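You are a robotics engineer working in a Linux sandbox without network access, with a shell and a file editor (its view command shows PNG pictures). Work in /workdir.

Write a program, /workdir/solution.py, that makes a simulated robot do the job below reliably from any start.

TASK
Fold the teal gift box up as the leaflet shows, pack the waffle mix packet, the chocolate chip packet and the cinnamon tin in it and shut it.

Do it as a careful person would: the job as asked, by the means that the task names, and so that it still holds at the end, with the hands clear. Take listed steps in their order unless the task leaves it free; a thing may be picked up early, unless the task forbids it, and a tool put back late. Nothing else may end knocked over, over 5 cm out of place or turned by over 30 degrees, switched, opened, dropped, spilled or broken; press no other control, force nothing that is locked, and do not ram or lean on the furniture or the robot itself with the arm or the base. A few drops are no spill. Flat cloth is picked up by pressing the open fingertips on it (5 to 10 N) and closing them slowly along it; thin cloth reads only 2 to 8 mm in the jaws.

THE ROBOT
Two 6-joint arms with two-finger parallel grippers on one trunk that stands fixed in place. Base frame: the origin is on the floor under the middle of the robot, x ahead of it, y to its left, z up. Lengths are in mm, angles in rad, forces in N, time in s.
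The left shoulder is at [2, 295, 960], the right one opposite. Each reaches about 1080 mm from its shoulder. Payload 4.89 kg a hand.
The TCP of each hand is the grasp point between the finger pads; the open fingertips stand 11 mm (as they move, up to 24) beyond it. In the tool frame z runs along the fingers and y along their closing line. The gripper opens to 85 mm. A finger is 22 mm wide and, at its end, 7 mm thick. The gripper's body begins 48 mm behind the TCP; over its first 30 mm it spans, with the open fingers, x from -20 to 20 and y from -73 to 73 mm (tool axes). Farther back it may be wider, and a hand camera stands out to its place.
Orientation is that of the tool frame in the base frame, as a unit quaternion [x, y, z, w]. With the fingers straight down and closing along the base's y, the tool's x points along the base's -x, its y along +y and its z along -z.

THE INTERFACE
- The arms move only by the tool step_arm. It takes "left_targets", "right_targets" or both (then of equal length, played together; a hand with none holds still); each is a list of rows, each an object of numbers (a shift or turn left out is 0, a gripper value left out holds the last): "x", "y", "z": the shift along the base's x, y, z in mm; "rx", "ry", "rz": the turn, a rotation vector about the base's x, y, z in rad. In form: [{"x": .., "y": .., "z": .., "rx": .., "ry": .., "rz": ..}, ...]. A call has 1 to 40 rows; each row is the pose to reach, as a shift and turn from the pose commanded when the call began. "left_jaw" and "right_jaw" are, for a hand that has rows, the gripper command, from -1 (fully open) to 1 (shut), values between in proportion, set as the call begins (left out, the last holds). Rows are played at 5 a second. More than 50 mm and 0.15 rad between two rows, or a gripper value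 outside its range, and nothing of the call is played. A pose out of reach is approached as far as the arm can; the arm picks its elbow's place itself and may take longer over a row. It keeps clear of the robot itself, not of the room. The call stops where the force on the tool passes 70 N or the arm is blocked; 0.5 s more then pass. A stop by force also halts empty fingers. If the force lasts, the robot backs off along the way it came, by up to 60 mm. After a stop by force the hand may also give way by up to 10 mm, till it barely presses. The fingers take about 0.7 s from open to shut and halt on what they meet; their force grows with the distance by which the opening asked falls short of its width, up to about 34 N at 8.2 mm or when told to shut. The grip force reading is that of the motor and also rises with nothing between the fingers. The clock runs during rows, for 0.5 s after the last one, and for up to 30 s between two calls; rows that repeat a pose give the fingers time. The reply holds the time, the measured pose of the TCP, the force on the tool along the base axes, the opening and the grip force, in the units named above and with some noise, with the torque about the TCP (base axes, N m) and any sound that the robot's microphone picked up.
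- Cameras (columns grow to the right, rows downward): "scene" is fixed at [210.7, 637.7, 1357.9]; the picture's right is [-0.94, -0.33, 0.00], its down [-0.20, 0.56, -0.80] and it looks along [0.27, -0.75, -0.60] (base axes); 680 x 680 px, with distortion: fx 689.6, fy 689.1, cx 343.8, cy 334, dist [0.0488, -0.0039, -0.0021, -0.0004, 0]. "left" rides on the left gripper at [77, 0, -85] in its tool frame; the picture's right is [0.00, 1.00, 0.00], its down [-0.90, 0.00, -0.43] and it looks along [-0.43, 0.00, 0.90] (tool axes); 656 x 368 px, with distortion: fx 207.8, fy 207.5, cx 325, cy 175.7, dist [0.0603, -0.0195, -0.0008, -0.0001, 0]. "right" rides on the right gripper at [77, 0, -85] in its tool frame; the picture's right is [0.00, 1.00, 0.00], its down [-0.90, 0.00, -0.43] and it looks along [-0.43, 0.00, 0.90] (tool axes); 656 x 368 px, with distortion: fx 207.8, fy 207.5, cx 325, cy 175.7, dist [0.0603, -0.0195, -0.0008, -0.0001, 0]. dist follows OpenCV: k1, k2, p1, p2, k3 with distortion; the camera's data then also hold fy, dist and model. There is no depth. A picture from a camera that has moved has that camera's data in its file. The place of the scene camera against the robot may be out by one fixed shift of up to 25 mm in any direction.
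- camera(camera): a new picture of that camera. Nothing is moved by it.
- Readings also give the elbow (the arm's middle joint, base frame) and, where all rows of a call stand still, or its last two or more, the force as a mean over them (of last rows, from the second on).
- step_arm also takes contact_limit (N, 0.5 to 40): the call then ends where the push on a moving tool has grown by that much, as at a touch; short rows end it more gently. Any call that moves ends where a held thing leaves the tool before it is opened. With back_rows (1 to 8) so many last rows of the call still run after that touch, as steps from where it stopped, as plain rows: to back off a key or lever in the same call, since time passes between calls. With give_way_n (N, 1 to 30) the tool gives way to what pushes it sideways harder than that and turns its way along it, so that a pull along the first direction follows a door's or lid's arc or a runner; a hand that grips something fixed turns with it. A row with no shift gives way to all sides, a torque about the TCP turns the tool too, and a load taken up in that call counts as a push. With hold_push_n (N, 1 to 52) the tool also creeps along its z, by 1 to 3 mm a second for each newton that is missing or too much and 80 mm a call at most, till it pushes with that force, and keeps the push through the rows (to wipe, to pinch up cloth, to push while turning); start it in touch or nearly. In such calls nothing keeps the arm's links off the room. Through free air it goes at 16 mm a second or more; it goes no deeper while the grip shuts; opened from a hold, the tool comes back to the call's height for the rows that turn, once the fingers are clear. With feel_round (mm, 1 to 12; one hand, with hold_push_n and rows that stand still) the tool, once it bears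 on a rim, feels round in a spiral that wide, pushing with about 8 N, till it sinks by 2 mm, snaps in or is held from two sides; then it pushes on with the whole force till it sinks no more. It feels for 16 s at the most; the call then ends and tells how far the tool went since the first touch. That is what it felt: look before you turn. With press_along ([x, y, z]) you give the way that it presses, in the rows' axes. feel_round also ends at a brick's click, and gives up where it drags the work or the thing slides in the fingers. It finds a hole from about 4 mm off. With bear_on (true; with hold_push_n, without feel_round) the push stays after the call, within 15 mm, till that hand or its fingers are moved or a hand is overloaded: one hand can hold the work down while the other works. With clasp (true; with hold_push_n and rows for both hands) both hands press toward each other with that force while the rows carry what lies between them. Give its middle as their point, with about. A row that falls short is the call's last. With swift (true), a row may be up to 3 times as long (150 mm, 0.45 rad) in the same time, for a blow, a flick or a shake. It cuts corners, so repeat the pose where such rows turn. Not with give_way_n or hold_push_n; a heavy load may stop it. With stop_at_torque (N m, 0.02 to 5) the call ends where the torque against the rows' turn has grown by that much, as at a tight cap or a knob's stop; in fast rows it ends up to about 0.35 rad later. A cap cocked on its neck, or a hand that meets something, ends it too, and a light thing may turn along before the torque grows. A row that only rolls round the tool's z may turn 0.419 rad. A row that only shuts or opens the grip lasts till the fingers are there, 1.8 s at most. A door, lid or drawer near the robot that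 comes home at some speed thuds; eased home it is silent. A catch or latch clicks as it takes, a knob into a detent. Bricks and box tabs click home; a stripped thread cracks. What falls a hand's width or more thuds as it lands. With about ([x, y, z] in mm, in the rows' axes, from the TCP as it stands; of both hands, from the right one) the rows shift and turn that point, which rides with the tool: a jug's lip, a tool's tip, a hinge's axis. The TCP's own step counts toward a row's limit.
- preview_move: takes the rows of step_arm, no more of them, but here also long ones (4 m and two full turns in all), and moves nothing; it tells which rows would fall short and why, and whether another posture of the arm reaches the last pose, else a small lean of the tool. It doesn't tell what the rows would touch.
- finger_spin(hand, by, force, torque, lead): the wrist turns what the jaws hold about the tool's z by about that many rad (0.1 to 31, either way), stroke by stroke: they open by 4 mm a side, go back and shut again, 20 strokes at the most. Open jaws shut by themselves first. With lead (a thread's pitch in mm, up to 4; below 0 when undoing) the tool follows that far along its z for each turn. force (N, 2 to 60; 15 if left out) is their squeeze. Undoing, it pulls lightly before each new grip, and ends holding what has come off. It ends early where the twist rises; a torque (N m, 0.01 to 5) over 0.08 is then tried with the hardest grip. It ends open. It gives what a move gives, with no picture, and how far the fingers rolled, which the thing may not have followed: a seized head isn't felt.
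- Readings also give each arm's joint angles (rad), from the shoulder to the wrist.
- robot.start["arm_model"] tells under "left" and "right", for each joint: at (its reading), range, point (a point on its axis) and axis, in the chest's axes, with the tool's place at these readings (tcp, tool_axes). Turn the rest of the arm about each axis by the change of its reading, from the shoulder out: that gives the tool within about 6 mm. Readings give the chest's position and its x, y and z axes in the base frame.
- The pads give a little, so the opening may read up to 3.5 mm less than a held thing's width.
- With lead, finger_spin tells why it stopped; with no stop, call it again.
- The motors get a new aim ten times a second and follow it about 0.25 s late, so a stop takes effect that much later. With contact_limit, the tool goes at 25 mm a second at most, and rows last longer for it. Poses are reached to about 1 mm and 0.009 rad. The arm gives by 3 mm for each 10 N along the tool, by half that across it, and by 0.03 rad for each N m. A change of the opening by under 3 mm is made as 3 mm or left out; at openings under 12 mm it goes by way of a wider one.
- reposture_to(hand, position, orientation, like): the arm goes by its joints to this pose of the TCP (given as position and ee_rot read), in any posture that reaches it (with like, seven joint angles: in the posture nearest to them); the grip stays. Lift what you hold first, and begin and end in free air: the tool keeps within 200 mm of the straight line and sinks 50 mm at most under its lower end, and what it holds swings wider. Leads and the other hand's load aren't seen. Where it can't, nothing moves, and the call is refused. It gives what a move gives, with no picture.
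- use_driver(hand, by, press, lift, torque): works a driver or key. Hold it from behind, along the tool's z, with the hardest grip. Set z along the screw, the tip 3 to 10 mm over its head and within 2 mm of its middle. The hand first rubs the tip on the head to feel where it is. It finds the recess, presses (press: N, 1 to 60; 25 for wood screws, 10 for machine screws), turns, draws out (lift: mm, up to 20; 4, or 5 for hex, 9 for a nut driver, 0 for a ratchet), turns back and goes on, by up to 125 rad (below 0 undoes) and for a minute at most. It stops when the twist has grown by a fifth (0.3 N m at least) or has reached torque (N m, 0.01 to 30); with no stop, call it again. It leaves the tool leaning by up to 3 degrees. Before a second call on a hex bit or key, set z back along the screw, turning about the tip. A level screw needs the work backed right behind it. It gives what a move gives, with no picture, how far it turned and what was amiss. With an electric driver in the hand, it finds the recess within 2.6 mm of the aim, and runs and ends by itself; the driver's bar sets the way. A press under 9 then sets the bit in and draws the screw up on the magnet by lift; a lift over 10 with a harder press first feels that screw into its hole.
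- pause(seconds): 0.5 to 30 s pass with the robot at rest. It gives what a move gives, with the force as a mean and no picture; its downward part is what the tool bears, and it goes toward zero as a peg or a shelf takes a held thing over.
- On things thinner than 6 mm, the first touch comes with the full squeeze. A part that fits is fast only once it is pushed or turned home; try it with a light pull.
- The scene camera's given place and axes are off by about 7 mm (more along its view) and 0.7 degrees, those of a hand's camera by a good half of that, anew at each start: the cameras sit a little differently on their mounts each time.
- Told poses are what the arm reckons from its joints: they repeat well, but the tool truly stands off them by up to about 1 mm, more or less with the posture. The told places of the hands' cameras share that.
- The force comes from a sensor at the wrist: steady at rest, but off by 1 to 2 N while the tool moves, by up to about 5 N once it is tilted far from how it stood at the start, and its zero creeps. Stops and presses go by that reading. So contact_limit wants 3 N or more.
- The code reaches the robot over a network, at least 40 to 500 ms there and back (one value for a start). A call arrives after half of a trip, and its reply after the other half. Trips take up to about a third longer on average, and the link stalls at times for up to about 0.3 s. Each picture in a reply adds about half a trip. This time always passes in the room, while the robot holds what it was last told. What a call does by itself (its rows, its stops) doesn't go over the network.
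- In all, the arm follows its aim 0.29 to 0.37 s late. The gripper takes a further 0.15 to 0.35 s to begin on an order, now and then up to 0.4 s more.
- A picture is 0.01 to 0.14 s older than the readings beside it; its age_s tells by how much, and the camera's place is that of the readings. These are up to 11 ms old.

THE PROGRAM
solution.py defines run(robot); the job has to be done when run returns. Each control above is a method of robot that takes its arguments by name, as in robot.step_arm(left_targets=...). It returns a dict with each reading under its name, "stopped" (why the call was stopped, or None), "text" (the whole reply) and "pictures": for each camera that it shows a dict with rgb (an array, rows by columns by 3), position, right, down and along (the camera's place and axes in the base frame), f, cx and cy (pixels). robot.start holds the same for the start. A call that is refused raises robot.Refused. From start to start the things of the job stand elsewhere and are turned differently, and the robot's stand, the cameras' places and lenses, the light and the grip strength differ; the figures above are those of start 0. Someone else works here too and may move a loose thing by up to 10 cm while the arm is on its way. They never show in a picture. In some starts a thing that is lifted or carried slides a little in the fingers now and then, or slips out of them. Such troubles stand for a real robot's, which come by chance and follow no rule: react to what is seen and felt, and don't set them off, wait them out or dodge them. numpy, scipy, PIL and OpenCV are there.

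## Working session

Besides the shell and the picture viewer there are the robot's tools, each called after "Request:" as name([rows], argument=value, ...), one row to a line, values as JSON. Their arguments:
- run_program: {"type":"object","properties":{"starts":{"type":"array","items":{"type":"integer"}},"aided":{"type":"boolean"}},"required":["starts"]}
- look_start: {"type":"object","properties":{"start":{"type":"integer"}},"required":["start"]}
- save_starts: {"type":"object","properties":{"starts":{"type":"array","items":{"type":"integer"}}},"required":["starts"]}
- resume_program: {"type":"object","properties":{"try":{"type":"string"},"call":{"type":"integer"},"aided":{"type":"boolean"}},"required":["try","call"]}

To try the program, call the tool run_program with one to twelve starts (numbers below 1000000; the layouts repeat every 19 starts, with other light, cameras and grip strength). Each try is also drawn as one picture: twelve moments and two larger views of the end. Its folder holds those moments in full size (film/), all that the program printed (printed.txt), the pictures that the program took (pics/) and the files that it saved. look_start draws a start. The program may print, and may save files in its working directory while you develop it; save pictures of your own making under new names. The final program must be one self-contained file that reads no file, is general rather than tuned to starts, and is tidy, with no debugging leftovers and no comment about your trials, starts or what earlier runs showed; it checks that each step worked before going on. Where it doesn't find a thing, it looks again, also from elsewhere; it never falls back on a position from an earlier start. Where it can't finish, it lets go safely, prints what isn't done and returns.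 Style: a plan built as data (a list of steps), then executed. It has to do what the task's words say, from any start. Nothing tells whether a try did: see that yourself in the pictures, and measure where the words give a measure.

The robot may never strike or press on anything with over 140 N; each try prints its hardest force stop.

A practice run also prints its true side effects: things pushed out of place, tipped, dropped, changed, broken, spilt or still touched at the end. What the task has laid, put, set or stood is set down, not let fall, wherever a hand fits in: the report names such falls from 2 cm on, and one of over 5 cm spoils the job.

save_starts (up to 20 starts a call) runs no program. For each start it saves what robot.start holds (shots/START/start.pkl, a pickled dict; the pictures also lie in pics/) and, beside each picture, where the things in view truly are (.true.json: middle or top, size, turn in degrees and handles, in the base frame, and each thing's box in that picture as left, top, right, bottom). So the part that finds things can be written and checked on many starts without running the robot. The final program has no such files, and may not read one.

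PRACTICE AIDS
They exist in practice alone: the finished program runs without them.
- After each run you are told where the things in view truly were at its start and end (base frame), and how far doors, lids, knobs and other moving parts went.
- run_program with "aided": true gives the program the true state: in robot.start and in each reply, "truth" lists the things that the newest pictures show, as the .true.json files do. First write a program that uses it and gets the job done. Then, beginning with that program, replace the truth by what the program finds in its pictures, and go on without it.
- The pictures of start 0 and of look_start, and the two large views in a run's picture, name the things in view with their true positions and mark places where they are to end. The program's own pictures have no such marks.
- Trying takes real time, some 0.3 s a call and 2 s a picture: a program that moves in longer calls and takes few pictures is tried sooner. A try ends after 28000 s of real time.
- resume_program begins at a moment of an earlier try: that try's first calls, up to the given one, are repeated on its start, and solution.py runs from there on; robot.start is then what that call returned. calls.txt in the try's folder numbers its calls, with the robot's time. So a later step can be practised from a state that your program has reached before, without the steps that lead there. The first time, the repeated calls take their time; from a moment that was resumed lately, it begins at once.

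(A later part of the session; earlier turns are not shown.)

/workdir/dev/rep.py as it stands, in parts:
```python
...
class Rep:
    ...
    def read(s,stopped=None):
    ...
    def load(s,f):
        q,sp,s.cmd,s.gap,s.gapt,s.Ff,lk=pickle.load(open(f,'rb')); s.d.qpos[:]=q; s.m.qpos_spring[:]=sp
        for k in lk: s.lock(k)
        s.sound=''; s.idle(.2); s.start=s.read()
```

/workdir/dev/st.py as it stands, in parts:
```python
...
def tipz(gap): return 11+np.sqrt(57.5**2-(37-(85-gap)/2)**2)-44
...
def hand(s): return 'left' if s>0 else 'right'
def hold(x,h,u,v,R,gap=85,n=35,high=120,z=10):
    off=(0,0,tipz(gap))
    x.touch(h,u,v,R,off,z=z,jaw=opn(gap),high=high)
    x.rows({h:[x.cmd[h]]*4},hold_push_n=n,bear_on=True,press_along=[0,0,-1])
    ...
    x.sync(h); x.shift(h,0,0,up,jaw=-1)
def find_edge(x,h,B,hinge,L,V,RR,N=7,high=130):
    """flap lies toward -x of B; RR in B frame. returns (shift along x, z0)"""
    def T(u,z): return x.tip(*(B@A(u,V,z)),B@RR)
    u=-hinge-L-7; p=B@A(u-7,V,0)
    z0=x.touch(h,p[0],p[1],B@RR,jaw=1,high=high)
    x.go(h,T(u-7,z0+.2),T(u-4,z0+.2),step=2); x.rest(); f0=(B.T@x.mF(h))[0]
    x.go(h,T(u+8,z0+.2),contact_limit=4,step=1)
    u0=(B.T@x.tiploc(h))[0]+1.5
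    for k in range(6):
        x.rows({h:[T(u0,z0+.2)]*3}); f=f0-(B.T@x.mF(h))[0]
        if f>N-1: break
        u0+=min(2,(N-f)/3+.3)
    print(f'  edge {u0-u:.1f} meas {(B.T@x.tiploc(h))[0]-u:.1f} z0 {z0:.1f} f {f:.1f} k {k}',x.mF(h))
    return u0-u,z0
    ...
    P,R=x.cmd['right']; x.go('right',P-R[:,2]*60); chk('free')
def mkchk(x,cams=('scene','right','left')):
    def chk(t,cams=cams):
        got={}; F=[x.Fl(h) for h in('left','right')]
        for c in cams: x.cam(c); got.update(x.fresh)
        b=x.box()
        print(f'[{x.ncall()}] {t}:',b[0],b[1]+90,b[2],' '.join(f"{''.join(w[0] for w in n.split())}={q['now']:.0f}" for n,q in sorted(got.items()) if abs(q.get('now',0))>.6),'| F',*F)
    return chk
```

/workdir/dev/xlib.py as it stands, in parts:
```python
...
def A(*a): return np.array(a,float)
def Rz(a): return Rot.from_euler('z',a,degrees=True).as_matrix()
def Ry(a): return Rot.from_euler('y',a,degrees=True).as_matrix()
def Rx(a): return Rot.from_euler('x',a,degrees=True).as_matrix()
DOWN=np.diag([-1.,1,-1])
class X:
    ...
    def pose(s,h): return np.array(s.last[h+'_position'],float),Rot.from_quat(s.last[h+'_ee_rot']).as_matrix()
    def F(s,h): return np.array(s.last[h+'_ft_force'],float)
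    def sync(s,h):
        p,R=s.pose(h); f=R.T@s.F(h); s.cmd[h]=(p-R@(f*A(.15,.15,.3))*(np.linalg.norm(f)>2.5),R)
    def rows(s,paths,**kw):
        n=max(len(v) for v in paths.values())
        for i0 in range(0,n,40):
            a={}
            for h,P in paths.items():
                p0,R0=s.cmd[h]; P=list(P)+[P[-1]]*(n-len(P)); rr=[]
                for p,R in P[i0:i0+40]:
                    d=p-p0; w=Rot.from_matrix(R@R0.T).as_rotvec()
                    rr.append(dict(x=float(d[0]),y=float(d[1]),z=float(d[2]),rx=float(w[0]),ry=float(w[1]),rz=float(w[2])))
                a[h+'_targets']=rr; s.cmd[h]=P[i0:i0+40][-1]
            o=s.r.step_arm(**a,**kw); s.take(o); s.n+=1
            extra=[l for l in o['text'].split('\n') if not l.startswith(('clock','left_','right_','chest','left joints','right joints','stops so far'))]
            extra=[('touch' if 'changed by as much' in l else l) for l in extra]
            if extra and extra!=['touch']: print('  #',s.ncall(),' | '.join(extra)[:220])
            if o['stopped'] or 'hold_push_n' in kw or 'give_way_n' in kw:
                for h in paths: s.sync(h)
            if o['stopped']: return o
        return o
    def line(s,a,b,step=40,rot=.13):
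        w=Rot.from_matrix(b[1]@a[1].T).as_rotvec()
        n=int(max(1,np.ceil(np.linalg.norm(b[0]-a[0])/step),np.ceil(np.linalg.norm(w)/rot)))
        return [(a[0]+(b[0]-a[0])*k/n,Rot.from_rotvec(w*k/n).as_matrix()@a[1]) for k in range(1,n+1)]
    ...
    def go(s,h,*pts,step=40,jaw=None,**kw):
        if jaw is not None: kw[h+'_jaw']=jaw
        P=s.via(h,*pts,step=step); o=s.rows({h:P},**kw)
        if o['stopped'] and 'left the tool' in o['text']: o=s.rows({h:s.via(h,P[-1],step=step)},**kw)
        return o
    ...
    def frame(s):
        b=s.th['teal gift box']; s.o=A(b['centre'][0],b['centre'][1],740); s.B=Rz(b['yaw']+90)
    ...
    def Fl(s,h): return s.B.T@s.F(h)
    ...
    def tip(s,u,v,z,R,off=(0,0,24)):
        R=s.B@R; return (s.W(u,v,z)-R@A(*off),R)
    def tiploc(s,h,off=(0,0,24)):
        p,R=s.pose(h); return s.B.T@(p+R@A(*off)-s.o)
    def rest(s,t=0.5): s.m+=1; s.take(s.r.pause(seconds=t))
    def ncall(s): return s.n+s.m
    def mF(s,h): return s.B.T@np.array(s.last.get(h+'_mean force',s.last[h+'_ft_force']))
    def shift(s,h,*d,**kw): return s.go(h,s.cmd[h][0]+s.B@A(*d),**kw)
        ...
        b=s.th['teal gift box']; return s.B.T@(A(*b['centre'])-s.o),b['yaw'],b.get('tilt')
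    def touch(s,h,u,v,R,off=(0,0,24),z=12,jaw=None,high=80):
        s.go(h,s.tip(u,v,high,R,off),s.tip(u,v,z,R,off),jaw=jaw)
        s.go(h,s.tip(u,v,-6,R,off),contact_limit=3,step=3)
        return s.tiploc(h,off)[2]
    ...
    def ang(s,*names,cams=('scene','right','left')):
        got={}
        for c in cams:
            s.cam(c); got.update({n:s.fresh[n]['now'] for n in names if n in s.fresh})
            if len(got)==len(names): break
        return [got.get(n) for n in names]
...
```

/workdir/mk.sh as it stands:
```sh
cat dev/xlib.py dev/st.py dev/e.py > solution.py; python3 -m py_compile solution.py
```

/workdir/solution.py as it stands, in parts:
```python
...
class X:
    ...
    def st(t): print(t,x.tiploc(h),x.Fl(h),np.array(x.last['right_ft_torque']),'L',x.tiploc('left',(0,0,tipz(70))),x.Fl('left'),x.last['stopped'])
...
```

```bash
cd /workdir
python3 - <<'EOF'
s=open('dev/xlib.py').read()
s=s.replace("""        p,R=s.pose(h); f=R.T@s.F(h); s.cmd[h]=(p-R@(f*A(.15,.15,.3))*(np.linalg.norm(f)>2.5),R)""",
"""        p,R=s.pose(h); f=R.T@s.F(h); s.cmd[h]=(p-R@(f*A(.15,.15,.3))*(np.linalg.norm(f)>4)*(not s.last.get('stopped')),R)""")
s=s.replace("""                for h in paths: s.sync(h)
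""","""                for h in paths: s.sync(h)
            else:
                for h in paths:
                    e=s.pose(h)[0]-s.cmd[h][0]
                    if np.linalg.norm(s.F(h))<3 and np.linalg.norm(e)>1.6: print('  resync',h,s.ncall(),e); s.sync(h)
""")
s=s.replace("z=12,jaw=None,high=80):","z=6,jaw=None,high=80):").replace("s.go(h,s.tip(u,v,-6,R,off),contact_limit=3,step=3)","s.go(h,s.tip(u,v,-6,R,off),contact_limit=3,step=1.5)")
s=s.replace("s.go(h,s.tip(u,v,high,R,off),s.tip(u,v,z,R,off),jaw=jaw)","s.go(h,s.tip(u,v,high,R,off),s.tip(u,v,z+20,R,off),s.tip(u,v,z+6,R,off),s.tip(u,v,z,R,off),jaw=jaw)")
open('dev/xlib.py','w').write(s)
s=open('dev/st.py').read()
a=s.index("def find_edge("); b=s.index("def mkchk(")
s=s[:a]+'''class Hook:
    """inner face of an open finger against an edge that lies toward -x of B"""
    def __init__(s,x,h,B,RR):
        s.x,s.h,s.B,s.RR=x,h,B,RR; s.E=np.append(RR.T[:2,0]*-42.5,11)
    def T(s,u,v,z,lean=2.5,side=0): return s.x.tip(*(s.B@A(u,v,z)),s.B@Rx(side)@Ry(-lean)@s.RR,s.E)
    def at(s): return s.B.T@s.x.tiploc(s.h,s.E)
    def f(s): return s.B.T@s.x.mF(s.h)
    def find(s,u,V,N=7,high=130):
        x,h,T=s.x,s.h,s.T
        x.go(h,T(u-7,V,high),T(u-7,V,26),T(u-7,V,11),T(u-7,V,5),jaw=-1); x.rest(); f0=s.f()
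        x.go(h,T(u-7,V,-5),contact_limit=3,step=1.5); z0=s.at()[2]
        x.go(h,T(u+8,V,z0),contact_limit=4,step=1.2); e=s.at()[0]; u0=e+1.5
        for k in range(6):
            x.rows({h:[T(u0,V,z0)]*3}); f=f0-s.f()
            if f[0]>N-1: break
            u0+=min(2,(N-f[0])/3+.3)
        print(f'  edge {e-u:.1f} cmd {u0-u:.1f} meas {s.at()[0]-u:.1f} z0 {z0:.1f} {s.at()[2]:.1f} k {k}',f)
        s.du,s.z0=u0-u,z0
    def swing(s,hinge,L,V,a0,a1,r1=44,side=0):
        P=[]
        for a in np.linspace(a0,a1,int(abs(a1-a0)/4)+1):
            r=np.interp(a,[40,60,80,100],[L,L-4,L-10,r1]); lean=np.interp(a,[10,45,90,130],[2.5,20,20,5]); t=np.radians(a)
            d=s.du*np.interp(a,[40,70],[1,0]); k=np.interp(a,[50,100],[0,1])
            P.append(s.T(-hinge+d-r*np.cos(t)-k*np.sin(t),V,s.z0+r*np.sin(t)+k*(1-np.cos(t)),lean,side*k))
        s.x.rows({s.h:P})
def front(x,over=146,chk=lambda *t:0):
    hold(x,'left',22,42,DOWN,gap=70,n=40,high=150)
    k=Hook(x,'right',np.eye(3),Rz(90)@DOWN); V=-55; k.find(-114,V); a=(55.7,58.3,V)
    k.swing(*a,0,44); chk('lift',('right',))
    k.swing(*a,44,80,side=25); chk('80',('right',))
    k.swing(*a,80,over,side=25); chk('over')
    x.go('right',k.T(-75,V,50,10,25),k.T(-75,V,110,10,15),step=20); chk('free',('right',))
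def back(x,chk=lambda *t:0):
    k=Hook(x,'right',Rz(90),Rz(-90)@DOWN); r=188; k.find(-78,-55.7-r,N=5.5,high=150)
    def P(a):
        t=np.radians(a); d=np.interp(a,[6,14],[0,16]); rr=r
        return k.T(-78+k.du*np.interp(a,[6,14],[1,0])+d,-55.7-rr*np.cos(t)-np.interp(a,[0,90],[0,11]),k.z0+rr*np.sin(t)-d,np.interp(a,[2,8],[2.5,42]))
    for a0,a1 in((0,2),(2,8),(8,14),(14,40),(40,70),(70,100)):
        x.rows({'right':[P(a) for a in np.linspace(a0,a1,9)[1:]]}); chk(f'lift{a1}',('right','scene'))
    x.rows({'right':[P(a) for a in np.linspace(100,35,12)]}); x.shift('right',0,-60,0); chk('free')
'''+s[b:]
s=s.replace("n=35,high=120,z=10","n=35,high=120,z=6")
open('dev/st.py','w').write(s)
EOF
cat > dev/e.py <<'EOF'
def run(robot):
    x=X(robot); x.frame(); chk=mkchk(x)
    front(x,chk=chk); back(x,chk=chk)
EOF
sh mk.sh
```

```text
(no output)
```

Request:
run_program(starts=[7], aided=true)

```text
start 7: the program ran to its end; ended at 72 s after 51 calls; force stops 0; side effects: gift is still touched; picture: runs/015_start7/film.png
truly, at the start (base frame, mm): teal gift box middle [446.0, -109.0, 741.0], turned -84.0 degrees; waffle mix packet middle [603.0, 83.0, 749.0], turned -179.0 degrees; teal gift box inside top [450.0, -108.0, 742.0], turned -84.0 degrees; chocolate chip packet middle [519.0, -370.0, 748.0], turned -9.0 degrees; cinnamon tin middle [675.0, -299.0, 748.0], turned 156.0 degrees; teal gift box left back ear middle [517.0, 12.0, 741.0], turned to 0.0 degrees (shut 90.0, open 0.0); teal gift box left lid wing middle [605.0, 13.0, 741.0], turned to 0.0 degrees (shut 90.0, open 0.0); teal gift box back wall middle [531.0, -100.0, 741.0], turned to -0.0 degrees (shut 90.0, open 0.0); teal gift box lid middle [614.0, -91.0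, 741.0], turned to -0.0 degrees (shut 90.0, open 0.0); teal gift box left outer wall middle [433.0, 11.0, 741.0], turned to -0.0 degrees (shut 90.0, open 0.0); teal gift box left wall top middle [430.0, 42.0, 741.0], turned to 0.0 degrees (shut 90.0, open 0.0); teal gift box left inner wall middle [427.0, 72.0, 741.0], turned to 0.0 degrees (shut 90.0, open 0.0); teal gift box tuck flap middle [694.0, -82.0, 741.0], turned to -0.0 degrees (shut 90.0, open 0.0); teal gift box right inner wall middle [465.0, -290.0, 741.0], turned to 0.0 degrees (shut 90.0, open 0.0); teal gift box right lid wing middle [627.0, -194.0, 741.0], turned to 0.0 degrees (shut 90.0, open 0.0); teal gift box right back ear middle [541.0, -212.0, 741.0], turned to 0.0 degrees (shut 90.0, open 0.0)
truly, at the end (base frame, mm): teal gift box middle [448.0, -109.0, 741.0], turned -84.0 degrees; waffle mix packet middle [603.0, 83.0, 749.0], turned -179.0 degrees; teal gift box inside top [452.0, -109.0, 742.0], turned -84.0 degrees; chocolate chip packet middle [519.0, -370.0, 748.0], turned -9.0 degrees; cinnamon tin middle [675.0, -299.0, 748.0], turned 156.0 degrees; teal gift box back wall middle [532.0, -100.0, 741.0], turned to 0.0 degrees (shut 90.0, open 0.0); teal gift box left outer wall middle [434.0, 10.0, 741.0], turned to 0.0 degrees (shut 90.0, open 0.0); teal gift box left back ear middle [518.0, 12.0, 741.0], turned to 0.0 degrees (shut 90.0, open 0.0); teal gift box left wall top middle [431.0, 41.0, 741.0], turned to -0.0 degrees (shut 90.0, open 0.0); teal gift box front wall middle [363.0, -118.0, 741.0], turned to 0.1 degrees (shut 90.0, open 0.0); teal gift box left front ear middle [352.0, -6.0, 741.0], turned to -0.0 degrees (shut 90.0, open 0.0); teal gift box left inner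 wall middle [428.0, 72.0, 741.0], turned to -0.0 degrees (shut 90.0, open 0.0); teal gift box lid middle [615.0, -91.0, 741.0], turned to 0.3 degrees (shut 90.0, open 0.0); teal gift box left lid wing middle [606.0, 13.0, 741.0], turned to 0.0 degrees (shut 90.0, open 0.0); teal gift box right outer wall middle [461.0, -228.0, 741.0], turned to 0.0 degrees (shut 90.0, open 0.0); teal gift box right back ear middle [543.0, -212.0, 741.0], turned to 0.0 degrees (shut 90.0, open 0.0)
truly, parts that move: teal gift box left back ear turns from 90 (shut) to 0 (open) degrees: 0 at the start, 0 to 0 on the way, 0 at the end; teal gift box left lid wing turns from 90 (shut) to 0 (open) degrees: 0 at the start, 0 to 0 on the way, 0 at the end; teal gift box back wall turns from 90 (shut) to 0 (open) degrees: -0 at the start, -0 to 1.8 on the way, 0 at the end; teal gift box lid turns from 90 (shut) to 0 (open) degrees: -0 at the start, -0 to 0.3 on the way, 0.3 at the end; teal gift box left outer wall turns from 90 (shut) to 0 (open) degrees: -0 at the start, -0 to -0 on the way, 0 at the end; teal gift box left wall top turns from 90 (shut) to 0 (open) degrees: 0 at the start, 0 to 0 on the way, -0 at the end; teal gift box left inner wall turns from 90 (shut) to 0 (open) degrees: 0 at the start, 0 to 0 on the way, -0 at the end; teal gift box tuck flap turns from 90 (shut) to 0 (open) degrees: -0 at the start, -1.7 to -0 on the way, -0.7 at the end
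  edge -7.7 cmd 3.5 meas 1.4 z0 -0.3 -0.5 k 5 [ 6.4  2.2 -1.7]
[15] lift: [ 1.  -0.1  1. ] 6.0 0  | F [-7.1  3.8 39.9] [ 1.1 -0.8 -0.3]
[17] 80: [ 1.  -0.1  1. ] 6.0 0  | F [-6.8  3.5 39.8] [0.6 0.9 0.1]
[21] over: [ 1.  -0.1  1. ] 6.0 0  | F [-6.5  3.6 39.8] [1.1 0.2 1. ]
[23] free: [ 1.  -0.1  1. ] 6.0 0  | F [-5.9  3.8 39.4] [0.7 0.2 0.6]
  resync right 24 [ 1.5 -0.3 -0.5]
  edge -0.1 cmd 1.4 meas 0.1 z0 -0.6 -0.5 k 0 [ 4.8  0.5 -1.4]
[31] lift2: [ 1.  -0.1  1. ] 6.0 0 bw=2 tf=-2 | F [-5.6  3.8 39.7] [ 1.  -4.6 -0.7]
[34] lift8: [ 1.  -0.1  1. ] 6.0 0 tf=-1 | F [-5.8  3.5 39.6] [1.1 0.1 0.7]
[37] lift14: [ 1.  -0.1  1. ] 6.0 0 tf=-1 | F [-5.3  3.6 39.4] [ 1.7 -0.1  0.7]
[40] lift40: [ 2.  -0.2  1. ] 6.0 0 tf=-1 | F [-5.3  3.7 39.3] [1.4 0.6 0.7]
[43] lift70: [ 2.  -0.2  1. ] 6.0 0  | F [-5.2  3.5 39.2] [ 2.  -0.1  1.6]
  # 44 right hand out of reach, approached as far as the arm can: row 7 (row 7: the arm would meet the other arm; short by 8.0 mm and 0.0 rad)
  resync right 44 [19.6  2.4  2.4]
[46] lift100: [ 2.  -0.2  1. ] 6.0 0  | F [-4.9  3.6 39.2] [1.7 0.  1.7]
  # 47 right hand out of reach, approached as far as the arm can: row 1 (row 1: the arm would meet the other arm; short by 19.0 mm and 0.0 rad)
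  resync right 47 [-160.6  -16.8   79.6]
[51] free: [ 2.  -0.2  1. ] 6.0 0  | F [-5.   3.6 39.5] [1.2 0.2 1.1]
```

```bash
cd /workdir
cat > dev/e.py <<'EOF'
def run(robot):
    x=X(robot); x.o=A(447,-109,740); x.B=Rz(6); h='right'; L=58.3
    R0=Rz(90)@DOWN
    x.go(h,x.tip(-130,-55,40,R0))
    for name,jaw,E,lean,N,press in (('outer',1,(0,-7,24),0,7,0),('outer-2',1,(0,-7,24),-2,7,0),('outer-2press',1,(0,-7,24),-2,7,2.5),('outer+3',1,(0,-7,24),3,7,0),('outer N4',1,(0,-7,24),0,4,0),('outer N12',1,(0,-7,24),0,12,0),('inner',-1,(0,42.5,11),2.5,7,0),('inner press',-1,(0,42.5,11),2,7,2.5)):
        T=lambda u,z:x.tip(u,-55,z,Ry(-lean)@R0,E)
        at=lambda:x.tiploc(h,E)
        x.go(h,T(-120,25),jaw=jaw); x.go(h,T(-120,10),T(-120,4)); x.rest(); f0=x.mF(h)
        x.go(h,T(-120,-5),contact_limit=3,step=1.5); z0=at()[2]; u0=-113
        for k in range(7):
            x.rows({h:[T(u0,z0)]*3}); f=f0-x.mF(h)
            if f[0]>N-1: break
            u0+=min(2,(N-f[0])/3+.3)
        out=f'{name}: u {u0+114:.1f} meas {at()[0]+114:.1f} z0 {z0:.1f} f {f}'
        if press: x.rows({h:[T(u0,z0-press)]*3}); out+=f' press {f0-x.mF(h)} z {at()[2]:.1f}'
        a0=0
        for a in (4,8,13,13):
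            x.rows({h:[T(u0+L*(1-np.cos(t)),z0+L*np.sin(t)) for t in np.radians([(a+a0)/2,a,a,a])]})
            if a==a0: x.rest(6)
            a0=a; f=f0-x.mF(h); z=at()[2]-z0; g=x.ang('front wall',cams=('right','scene'))[0]
            out+=f' | {g} slip {L*np.sin(np.radians(g or 0))-z:.1f} f {f[0]:.1f} {f[2]:.1f}'
        print(out)
        x.go(h,T(-122,14))
EOF
sh mk.sh
```

```text
(no output)
```

Request:
resume_program(try="runs/013_start7", call=4, aided=true)

```text
start 7: the program ran to its end; ended at 229 s after 149 calls; force stops 0; side effects: gift is still touched; picture: runs/016_start7/film.png
truly, at the start (base frame, mm): teal gift box middle [446.0, -109.0, 741.0], turned -84.0 degrees; waffle mix packet middle [603.0, 83.0, 749.0], turned -179.0 degrees; teal gift box inside top [450.0, -108.0, 742.0], turned -84.0 degrees; chocolate chip packet middle [519.0, -370.0, 748.0], turned -9.0 degrees; cinnamon tin middle [675.0, -299.0, 748.0], turned 156.0 degrees; teal gift box left back ear middle [517.0, 12.0, 741.0], turned to 0.0 degrees (shut 90.0, open 0.0); teal gift box left lid wing middle [605.0, 13.0, 741.0], turned to 0.0 degrees (shut 90.0, open 0.0); teal gift box back wall middle [531.0, -100.0, 741.0], turned to -0.0 degrees (shut 90.0, open 0.0); teal gift box lid middle [614.0, -91.0, 741.0], turned to -0.0 degrees (shut 90.0, open 0.0); teal gift box left outer wall middle [433.0, 11.0, 741.0], turned to -0.0 degrees (shut 90.0, open 0.0); teal gift box left wall top middle [430.0, 42.0, 741.0], turned to 0.0 degrees (shut 90.0, open 0.0); teal gift box left inner wall middle [427.0, 72.0, 741.0], turned to 0.0 degrees (shut 90.0, open 0.0); teal gift box tuck flap middle [694.0, -82.0, 741.0], turned to -0.0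 degrees (shut 90.0, open 0.0); teal gift box right inner wall middle [465.0, -290.0, 741.0], turned to 0.0 degrees (shut 90.0, open 0.0); teal gift box right lid wing middle [627.0, -194.0, 741.0], turned to 0.0 degrees (shut 90.0, open 0.0); teal gift box right back ear middle [541.0, -212.0, 741.0], turned to 0.0 degrees (shut 90.0, open 0.0)
truly, at the end (base frame, mm): teal gift box middle [450.0, -110.0, 741.0], turned -83.0 degrees; waffle mix packet middle [603.0, 83.0, 749.0], turned -179.0 degrees; teal gift box inside top [454.0, -110.0, 742.0], turned -83.0 degrees; chocolate chip packet middle [519.0, -370.0, 748.0], turned -9.0 degrees; cinnamon tin middle [675.0, -299.0, 748.0], turned 156.0 degrees; teal gift box front wall middle [366.0, -120.0, 741.0], turned to 0.0 degrees (shut 90.0, open 0.0); teal gift box right front ear middle [381.0, -232.0, 741.0], turned to 0.0 degrees (shut 90.0, open 0.0); teal gift box back wall middle [535.0, -100.0, 741.0], turned to 0.0 degrees (shut 90.0, open 0.0); teal gift box left outer wall middle [436.0, 9.0, 741.0], turned to 0.0 degrees (shut 90.0, open 0.0); teal gift box left back ear middle [519.0, 12.0, 741.0], turned to 0.0 degrees (shut 90.0, open 0.0); teal gift box right outer wall middle [465.0, -229.0, 741.0], turned to 0.0 degrees (shut 90.0, open 0.0); teal gift box left wall top middle [432.0, 40.0, 741.0], turned to -0.0 degrees (shut 90.0, open 0.0); teal gift box left front ear middle [354.0, -8.0, 741.0], turned to 0.0 degrees (shut 90.0, open 0.0); teal gift box right wall top middle [469.0, -260.0, 741.0], turned to -0.0 degrees (shut 90.0, open 0.0); teal gift box left inner wall middle [428.0, 71.0, 741.0], turned to -0.0 degrees (shut 90.0, open 0.0); teal gift box lid middle [618.0,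 -89.0, 741.0], turned to -0.0 degrees (shut 90.0, open 0.0)
truly, parts that move: teal gift box left back ear turns from 90 (shut) to 0 (open) degrees: 0 at the start, 0 to 0 on the way, 0 at the end; teal gift box left lid wing turns from 90 (shut) to 0 (open) degrees: 0 at the start, 0 to 0 on the way, 0 at the end; teal gift box back wall turns from 90 (shut) to 0 (open) degrees: -0 at the start, -0 to -0 on the way, 0 at the end; teal gift box lid turns from 90 (shut) to 0 (open) degrees: -0 at the start, -0 to -0 on the way, -0 at the end; teal gift box left outer wall turns from 90 (shut) to 0 (open) degrees: -0 at the start, -0 to -0 on the way, 0 at the end; teal gift box left wall top turns from 90 (shut) to 0 (open) degrees: 0 at the start, 0 to 0 on the way, -0 at the end; teal gift box left inner wall turns from 90 (shut) to 0 (open) degrees: 0 at the start, 0 to 0 on the way, -0 at the end; teal gift box tuck flap turns from 90 (shut) to 0 (open) degrees: -0 at the start, -0 to -0 on the way, -0 at the end
outer: u 4.2 meas 2.1 z0 -0.4 f [ 6.1  1.7 -1.5] | 3.5 slip -0.1 f 6.8 0.3 | 7.3 slip -0.0 f 5.9 0.5 | 12.4 slip 0.2 f 5.5 0.9 | 12.4 slip 0.1 f 5.0 0.9
outer-2: u 5.6 meas 2.8 z0 -0.4 f [ 7.5 -0.1 -2.3] | 3.3 slip 0.2 f 7.1 -0.4 | 7.1 slip 0.4 f 5.7 0.0 | 12.3 slip 0.5 f 7.6 0.3 | 12.4 slip 0.5 f 7.1 0.4
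outer-2press: u 6.2 meas 3.7 z0 -0.5 f [ 6.8 -1.2 -1.9] press [  9.1   1.6 -10.8] z -0.6 | 3.7 slip 0.1 f 6.7 0.2 | 7.6 slip 0.4 f 5.3 0.3 | 12.2 slip 0.2 f 6.5 0.4 | 12.3 slip 0.3 f 6.1 0.5
outer+3: u 7.0 meas 5.1 z0 0.3 f [ 6.2  0.6 -0.7] | 3.6 slip 0.2 f 5.4 0.2 | 7.6 slip 0.1 f 5.3 0.7 | 12.5 slip 0.3 f 5.4 0.4 | 12.5 slip 0.2 f 5.0 0.5
outer N4: u 5.8 meas 4.9 z0 -0.5 f [ 4.4  0.1 -2.4] | 3.3 slip -0.2 f 4.7 1.0 | 7.6 slip -0.3 f 5.2 1.1 | 12.7 slip -0.1 f 3.8 1.7 | 12.7 slip -0.2 f 3.7 1.6
outer N12: u 14.2 meas 11.4 z0 -0.4 f [ 4.5  0.1 -5.7] | 0.0 slip -4.1 f -0.0 1.4 | 0.0 slip -8.3 f 0.1 1.3 | 0.0 slip -12.7 f -0.1 0.6 | 0.0 slip -12.7 f -0.1 0.6
inner: u 6.0 meas 4.1 z0 -0.3 f [ 7.8 -1.9 -1.7] | 3.7 slip 0.1 f 7.2 0.2 | 7.5 slip 0.2 f 7.0 0.6 | 11.5 slip -0.1 f 6.3 1.3 | 11.8 slip -0.1 f 5.4 1.5
inner press: u 6.7 meas 4.6 z0 -0.2 f [ 6.4 -2.2 -0.4] press [ 7.4 -0.2 -7. ] z -0.6 | 3.4 slip 0.4 f 7.0 -0.2 | 7.4 slip 0.3 f 5.5 0.3 | 12.5 slip 0.4 f 7.5 -0.1 | 12.5 slip 0.3 f 7.0 -0.0
```

```bash
cd /workdir
python3 - <<'EOF'
s=open('dev/st.py').read()
a=s.index("class Hook"); b=s.index("def mkchk(")
s=s[:a]+'''def lift(x,h,B,hinge,L,V,RR,amax=48,N=6,high=130):
    """edge lies toward -x of B; closed finger's outer face"""
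    E=np.append(RR.T[:2,0]*7,24); T=lambda u,z:x.tip(*(B@A(u,V,z)),B@Ry(1)@RR,E); at=lambda:B.T@x.tiploc(h,E)
    u=-hinge-L
    x.go(h,T(u-6,high),T(u-6,26),T(u-6,11),T(u-6,5),jaw=1)
    x.go(h,T(u-6,-5),contact_limit=3,step=1.5); z0=at()[2]
    x.rows({h:[x.cmd[h]]*9},hold_push_n=N,press_along=list(x.B@B[:,0])); q=at(); f=B.T@x.mF(h)
    p0,R=x.pose(h); x.cmd[h]=(p0,R)
    x.rows({h:[(p0+x.B@B@A(L*(1-np.cos(t)),0,L*np.sin(t)),R) for t in np.radians(np.linspace(0,amax,int(amax/4)+1))]},hold_push_n=N,press_along=list(x.B@B[:,0]))
    print(f'  edge {q[0]-u:.1f} z0 {z0:.1f} {q[2]:.1f}',f,'end',at(),B.T@x.Fl(h))
    return q[0]-u
class Paddle:
    """inner face of an open finger, pushing toward +x of B"""
    def __init__(s,x,h,B,RR,gap=85):
        s.x,s.h,s.B,s.RR=x,h,B,RR; s.E=np.append(RR.T[:2,0]*-gap/2,tipz(gap))
    def T(s,u,v,z,lean=0,side=0): return s.x.tip(*(s.B@A(u,v,z)),s.B@Rx(side)@Ry(-lean)@s.RR,s.E)
    def arc(s,hinge,V,a,r,lean,side=0):
        t=np.radians(a); return s.T(-hinge-r*np.cos(t)-np.sin(t),V,1+r*np.sin(t)-np.cos(t),lean,side)
def front(x,over=146,chk=lambda *t:0):
    hold(x,'left',22,35,DOWN,gap=85,n=45,high=150)
    V=-50; R=Rz(90)@DOWN; h='right'
    lift(x,h,np.eye(3),55.7,58.3,V,R,high=150); chk('lift',('right',))
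    k=Paddle(x,h,np.eye(3),R)
    x.shift(h,-20,0,25); x.go(h,k.T(-135,V,45,25),k.T(-125,V,8,25),jaw=-1); chk('free',('right',))
    def P(a): return k.arc(55.7,V,a,np.interp(a,[10,40],[50,45]),np.interp(a,[60,130],[25,5]),np.interp(a,[30,90],[0,25]))
    x.rows({h:[P(a) for a in np.linspace(8,90,14)]}); chk('90',('right',))
    x.rows({h:[P(a) for a in np.linspace(90,25,8)]}); chk('free',('right',))
    x.rows({h:[P(a) for a in np.linspace(25,over,20)]}); chk('over')
    x.rows({h:[P(a) for a in np.linspace(over,60,10)]}); chk('free',('right',))
'''+s[b:]
open('dev/st.py','w').write(s)
import json,numpy as np
for i in range(19):
    for c in('scene','left','right'):
        T=json.load(open(f'shots/{i}/pics/000_{c}.true.json')); T=T['things'] if isinstance(T,dict) else T
        b=[t for t in T if t['name']=='teal gift box']
        if b: print(i,b[0]['centre'][:2],(b[0]['yaw']+270)%360-180,end='; '); break
EOF
cat > dev/e.py <<'EOF'
def run(robot):
    x=X(robot); x.frame(); chk=mkchk(x)
    front(x,chk=chk)
EOF
sh mk.sh
```

```text
0 [413.0, -146.0] 15.0; 1 [460.0, -181.0] 22.0; 2 [397.0, -23.0] 4.0; 3 [399.0, 126.0] -38.0; 4 [449.0, 68.0] -32.0; 5 [428.0, 50.0] -15.0; 6 [395.0, -176.0] 0.0; 7 [446.0, -109.0] 6.0; 8 [405.0, 39.0] 4.0; 9 [395.0, -114.0] 11.0; 10 [313.0, 45.0] 23.0; 11 [301.0, -103.0] -16.0; 12 [526.0, -101.0] -1.0; 13 [347.0, 6.0] 18.0; 14 [426.0, 130.0] 31.0; 15 [506.0, -7.0] -25.0; 16 [546.0, -121.0] 104.0; 17 [446.0, -55.0] -33.0; 18 [509.0, -94.0] -38.0; 
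```

Request:
run_program(starts=[26], aided=true)

```text
start 26: the program ran to its end; ended at 36 s after 21 calls; force stops 0; side effects: gift is still touched; picture: runs/017_start26/film.png
truly, at the start (base frame, mm): teal gift box middle [446.0, -109.0, 741.0], turned -84.0 degrees; waffle mix packet middle [603.0, 84.0, 749.0], turned -179.0 degrees; teal gift box inside top [450.0, -108.0, 742.0], turned -84.0 degrees; chocolate chip packet middle [519.0, -370.0, 748.0], turned -9.0 degrees; cinnamon tin middle [676.0, -298.0, 748.0], turned 156.0 degrees; teal gift box left back ear middle [517.0, 13.0, 741.0], turned to 0.0 degrees (shut 90.0, open 0.0); teal gift box left lid wing middle [605.0, 13.0, 741.0], turned to 0.0 degrees (shut 90.0, open 0.0); teal gift box left wall top middle [430.0, 42.0, 741.0], turned to 0.0 degrees (shut 90.0, open 0.0); teal gift box left outer wall middle [433.0, 11.0, 741.0], turned to -0.0 degrees (shut 90.0, open 0.0); teal gift box left inner wall middle [427.0, 72.0, 741.0], turned to 0.0 degrees (shut 90.0, open 0.0); teal gift box lid middle [614.0, -91.0, 741.0], turned to -0.0 degrees (shut 90.0, open 0.0); teal gift box back wall middle [531.0, -100.0, 741.0], turned to -0.0 degrees (shut 90.0, open 0.0); teal gift box tuck flap middle [694.0, -82.0, 741.0], turned to -0.0 degrees (shut 90.0, open 0.0); tomato slice middle [580.0, 241.0, 752.0], turned -87.0 degrees; sausage patty middle [497.0, 241.0, 753.0], turned -87.0 degrees; teal gift box right inner wall middle [465.0, -290.0, 741.0], turned to 0.0 degrees (shut 90.0, open 0.0)
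truly, at the end (base frame, mm): teal gift box middle [447.0, -109.0, 741.0], turned -84.0 degrees; waffle mix packet middle [603.0, 84.0, 749.0], turned -179.0 degrees; teal gift box inside top [451.0, -109.0, 742.0], turned -84.0 degrees; chocolate chip packet middle [519.0, -370.0, 748.0], turned -9.0 degrees; cinnamon tin middle [676.0, -298.0, 748.0], turned 156.0 degrees; teal gift box back wall middle [532.0, -100.0, 741.0], turned to 0.0 degrees (shut 90.0, open 0.0); teal gift box left outer wall middle [434.0, 10.0, 741.0], turned to 0.0 degrees (shut 90.0, open 0.0); teal gift box right front ear middle [376.0, -230.0, 741.0], turned to 0.0 degrees (shut 90.0, open 0.0); teal gift box front wall middle [363.0, -118.0, 741.0], turned to 0.2 degrees (shut 90.0, open 0.0); teal gift box left back ear middle [518.0, 12.0, 741.0], turned to 0.0 degrees (shut 90.0, open 0.0); teal gift box right outer wall middle [460.0, -228.0, 741.0], turned to 0.0 degrees (shut 90.0, open 0.0); teal gift box left wall top middle [431.0, 41.0, 741.0], turned to -0.0 degrees (shut 90.0, open 0.0); teal gift box right wall top middle [463.0, -259.0, 741.0], turned to -0.0 degrees (shut 90.0, open 0.0); teal gift box left front ear middle [352.0, -6.0, 741.0], turned to 0.0 degrees (shut 90.0, open 0.0); teal gift box right inner wall middle [466.0, -290.0, 741.0], turned to -0.0 degrees (shut 90.0, open 0.0); teal gift box left inner wall middle [427.0, 72.0, 741.0], turned to -0.0 degrees (shut 90.0, open 0.0)
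truly, parts that move: teal gift box left back ear turns from 90 (shut) to 0 (open) degrees: 0 at the start, 0 to 0 on the way, 0 at the end; teal gift box left lid wing turns from 90 (shut) to 0 (open) degrees: 0 at the start, 0 to 0 on the way, 0 at the end; teal gift box left wall top turns from 90 (shut) to 0 (open) degrees: 0 at the start, 0 to 0 on the way, -0 at the end; teal gift box left outer wall turns from 90 (shut) to 0 (open) degrees: -0 at the start, -0 to -0 on the way, 0 at the end; teal gift box left inner wall turns from 90 (shut) to 0 (open) degrees: 0 at the start, 0 to 0 on the way, -0 at the end; teal gift box lid turns from 90 (shut) to 0 (open) degrees: -0 at the start, -0 to -0 on the way, -0 at the end; teal gift box back wall turns from 90 (shut) to 0 (open) degrees: -0 at the start, -0 to -0 on the way, 0 at the end; teal gift box tuck flap turns from 90 (shut) to 0 (open) degrees: -0 at the start, -0 to -0 on the way, -0 at the end
  edge 2.4 z0 0.2 -0.0 [-1.4  0.5  1.2] end [-81.4 -50.1  43.5] [ 0.1 -0.   0.2]
[8] lift: [ 1.  -0.1  1. ] 6.0 0  | F [-9.8  6.3 45.2] [ 0.1 -0.   0.2]
[11] free: [ 1.  -0.1  1. ] 6.0 0  | F [-8.3  5.2 44.4] [ 0.3 -1.7  1.5]
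[13] 90: [ 1.  -0.1  1. ] 6.0 0  | F [-8.7  5.4 45. ] [-0.7 -0.1  0.4]
[15] free: [ 1.  -0.1  1. ] 6.0 0  | F [-8.4  4.9 44.6] [ 0.6 -2.   1.5]
[19] over: [ 1.  -0.1  1. ] 6.0 0  | F [-8.4  4.6 44.9] [-0.7  1.1  0.1]
[21] free: [ 1.  -0.1  1. ] 6.0 0  | F [-7.9  4.1 44.3] [ 0.7 -1.6  0.9]
```

```bash
cd /workdir
python3 - <<'EOF'
s=open('dev/st.py').read()
a=s.index("def lift("); b=s.index("class Paddle")
s=s[:a]+'''def lift(x,h,B,hinge,L,V,RR,amax=48,N=6,high=130):
    """edge lies toward -x of B; closed finger's outer face"""
    E=np.append(RR.T[:2,0]*7,24); T=lambda u,z:x.tip(*(B@A(u,V,z)),B@Ry(1)@RR,E); at=lambda:B.T@x.tiploc(h,E)
    u=-hinge-L
    x.go(h,T(u-6,high),T(u-6,26),T(u-6,11),T(u-6,5),jaw=1)
    x.go(h,T(u-6,-5),contact_limit=3,step=1.5); z0=at()[2]; f0=B.T@x.Fl(h)
    x.go(h,T(u+7,z0),contact_limit=4,step=1.2); e=at()[0]; u0=e+1.5
    for k in range(8):
        x.rows({h:[T(u0,z0)]*3}); f=f0-B.T@x.mF(h)
        if f[0]>N-1: break
        u0+=min(1.7,(N-f[0])/3+.3)
    q=at()
    x.rows({h:[T(u0+L*(1-np.cos(t)),z0+L*np.sin(t)) for t in np.radians(np.linspace(0,amax,int(amax/3)+1))[1:]]})
    print(f'  edge {e-u:.1f} cmd {u0-u:.1f} meas {q[0]-u:.1f} z0 {z0:.1f} {q[2]:.1f} k {k}',f,'end',f0-B.T@x.Fl(h))
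    return q[0]-u
'''+s[b:]
s=s.replace("hold(x,'left',22,35,DOWN,gap=85,n=45,high=150)","hold(x,'left',22,35,DOWN,gap=85,n=40,high=150)")
open('dev/st.py','w').write(s)
EOF
sh mk.sh
```

```text
(no output)
```

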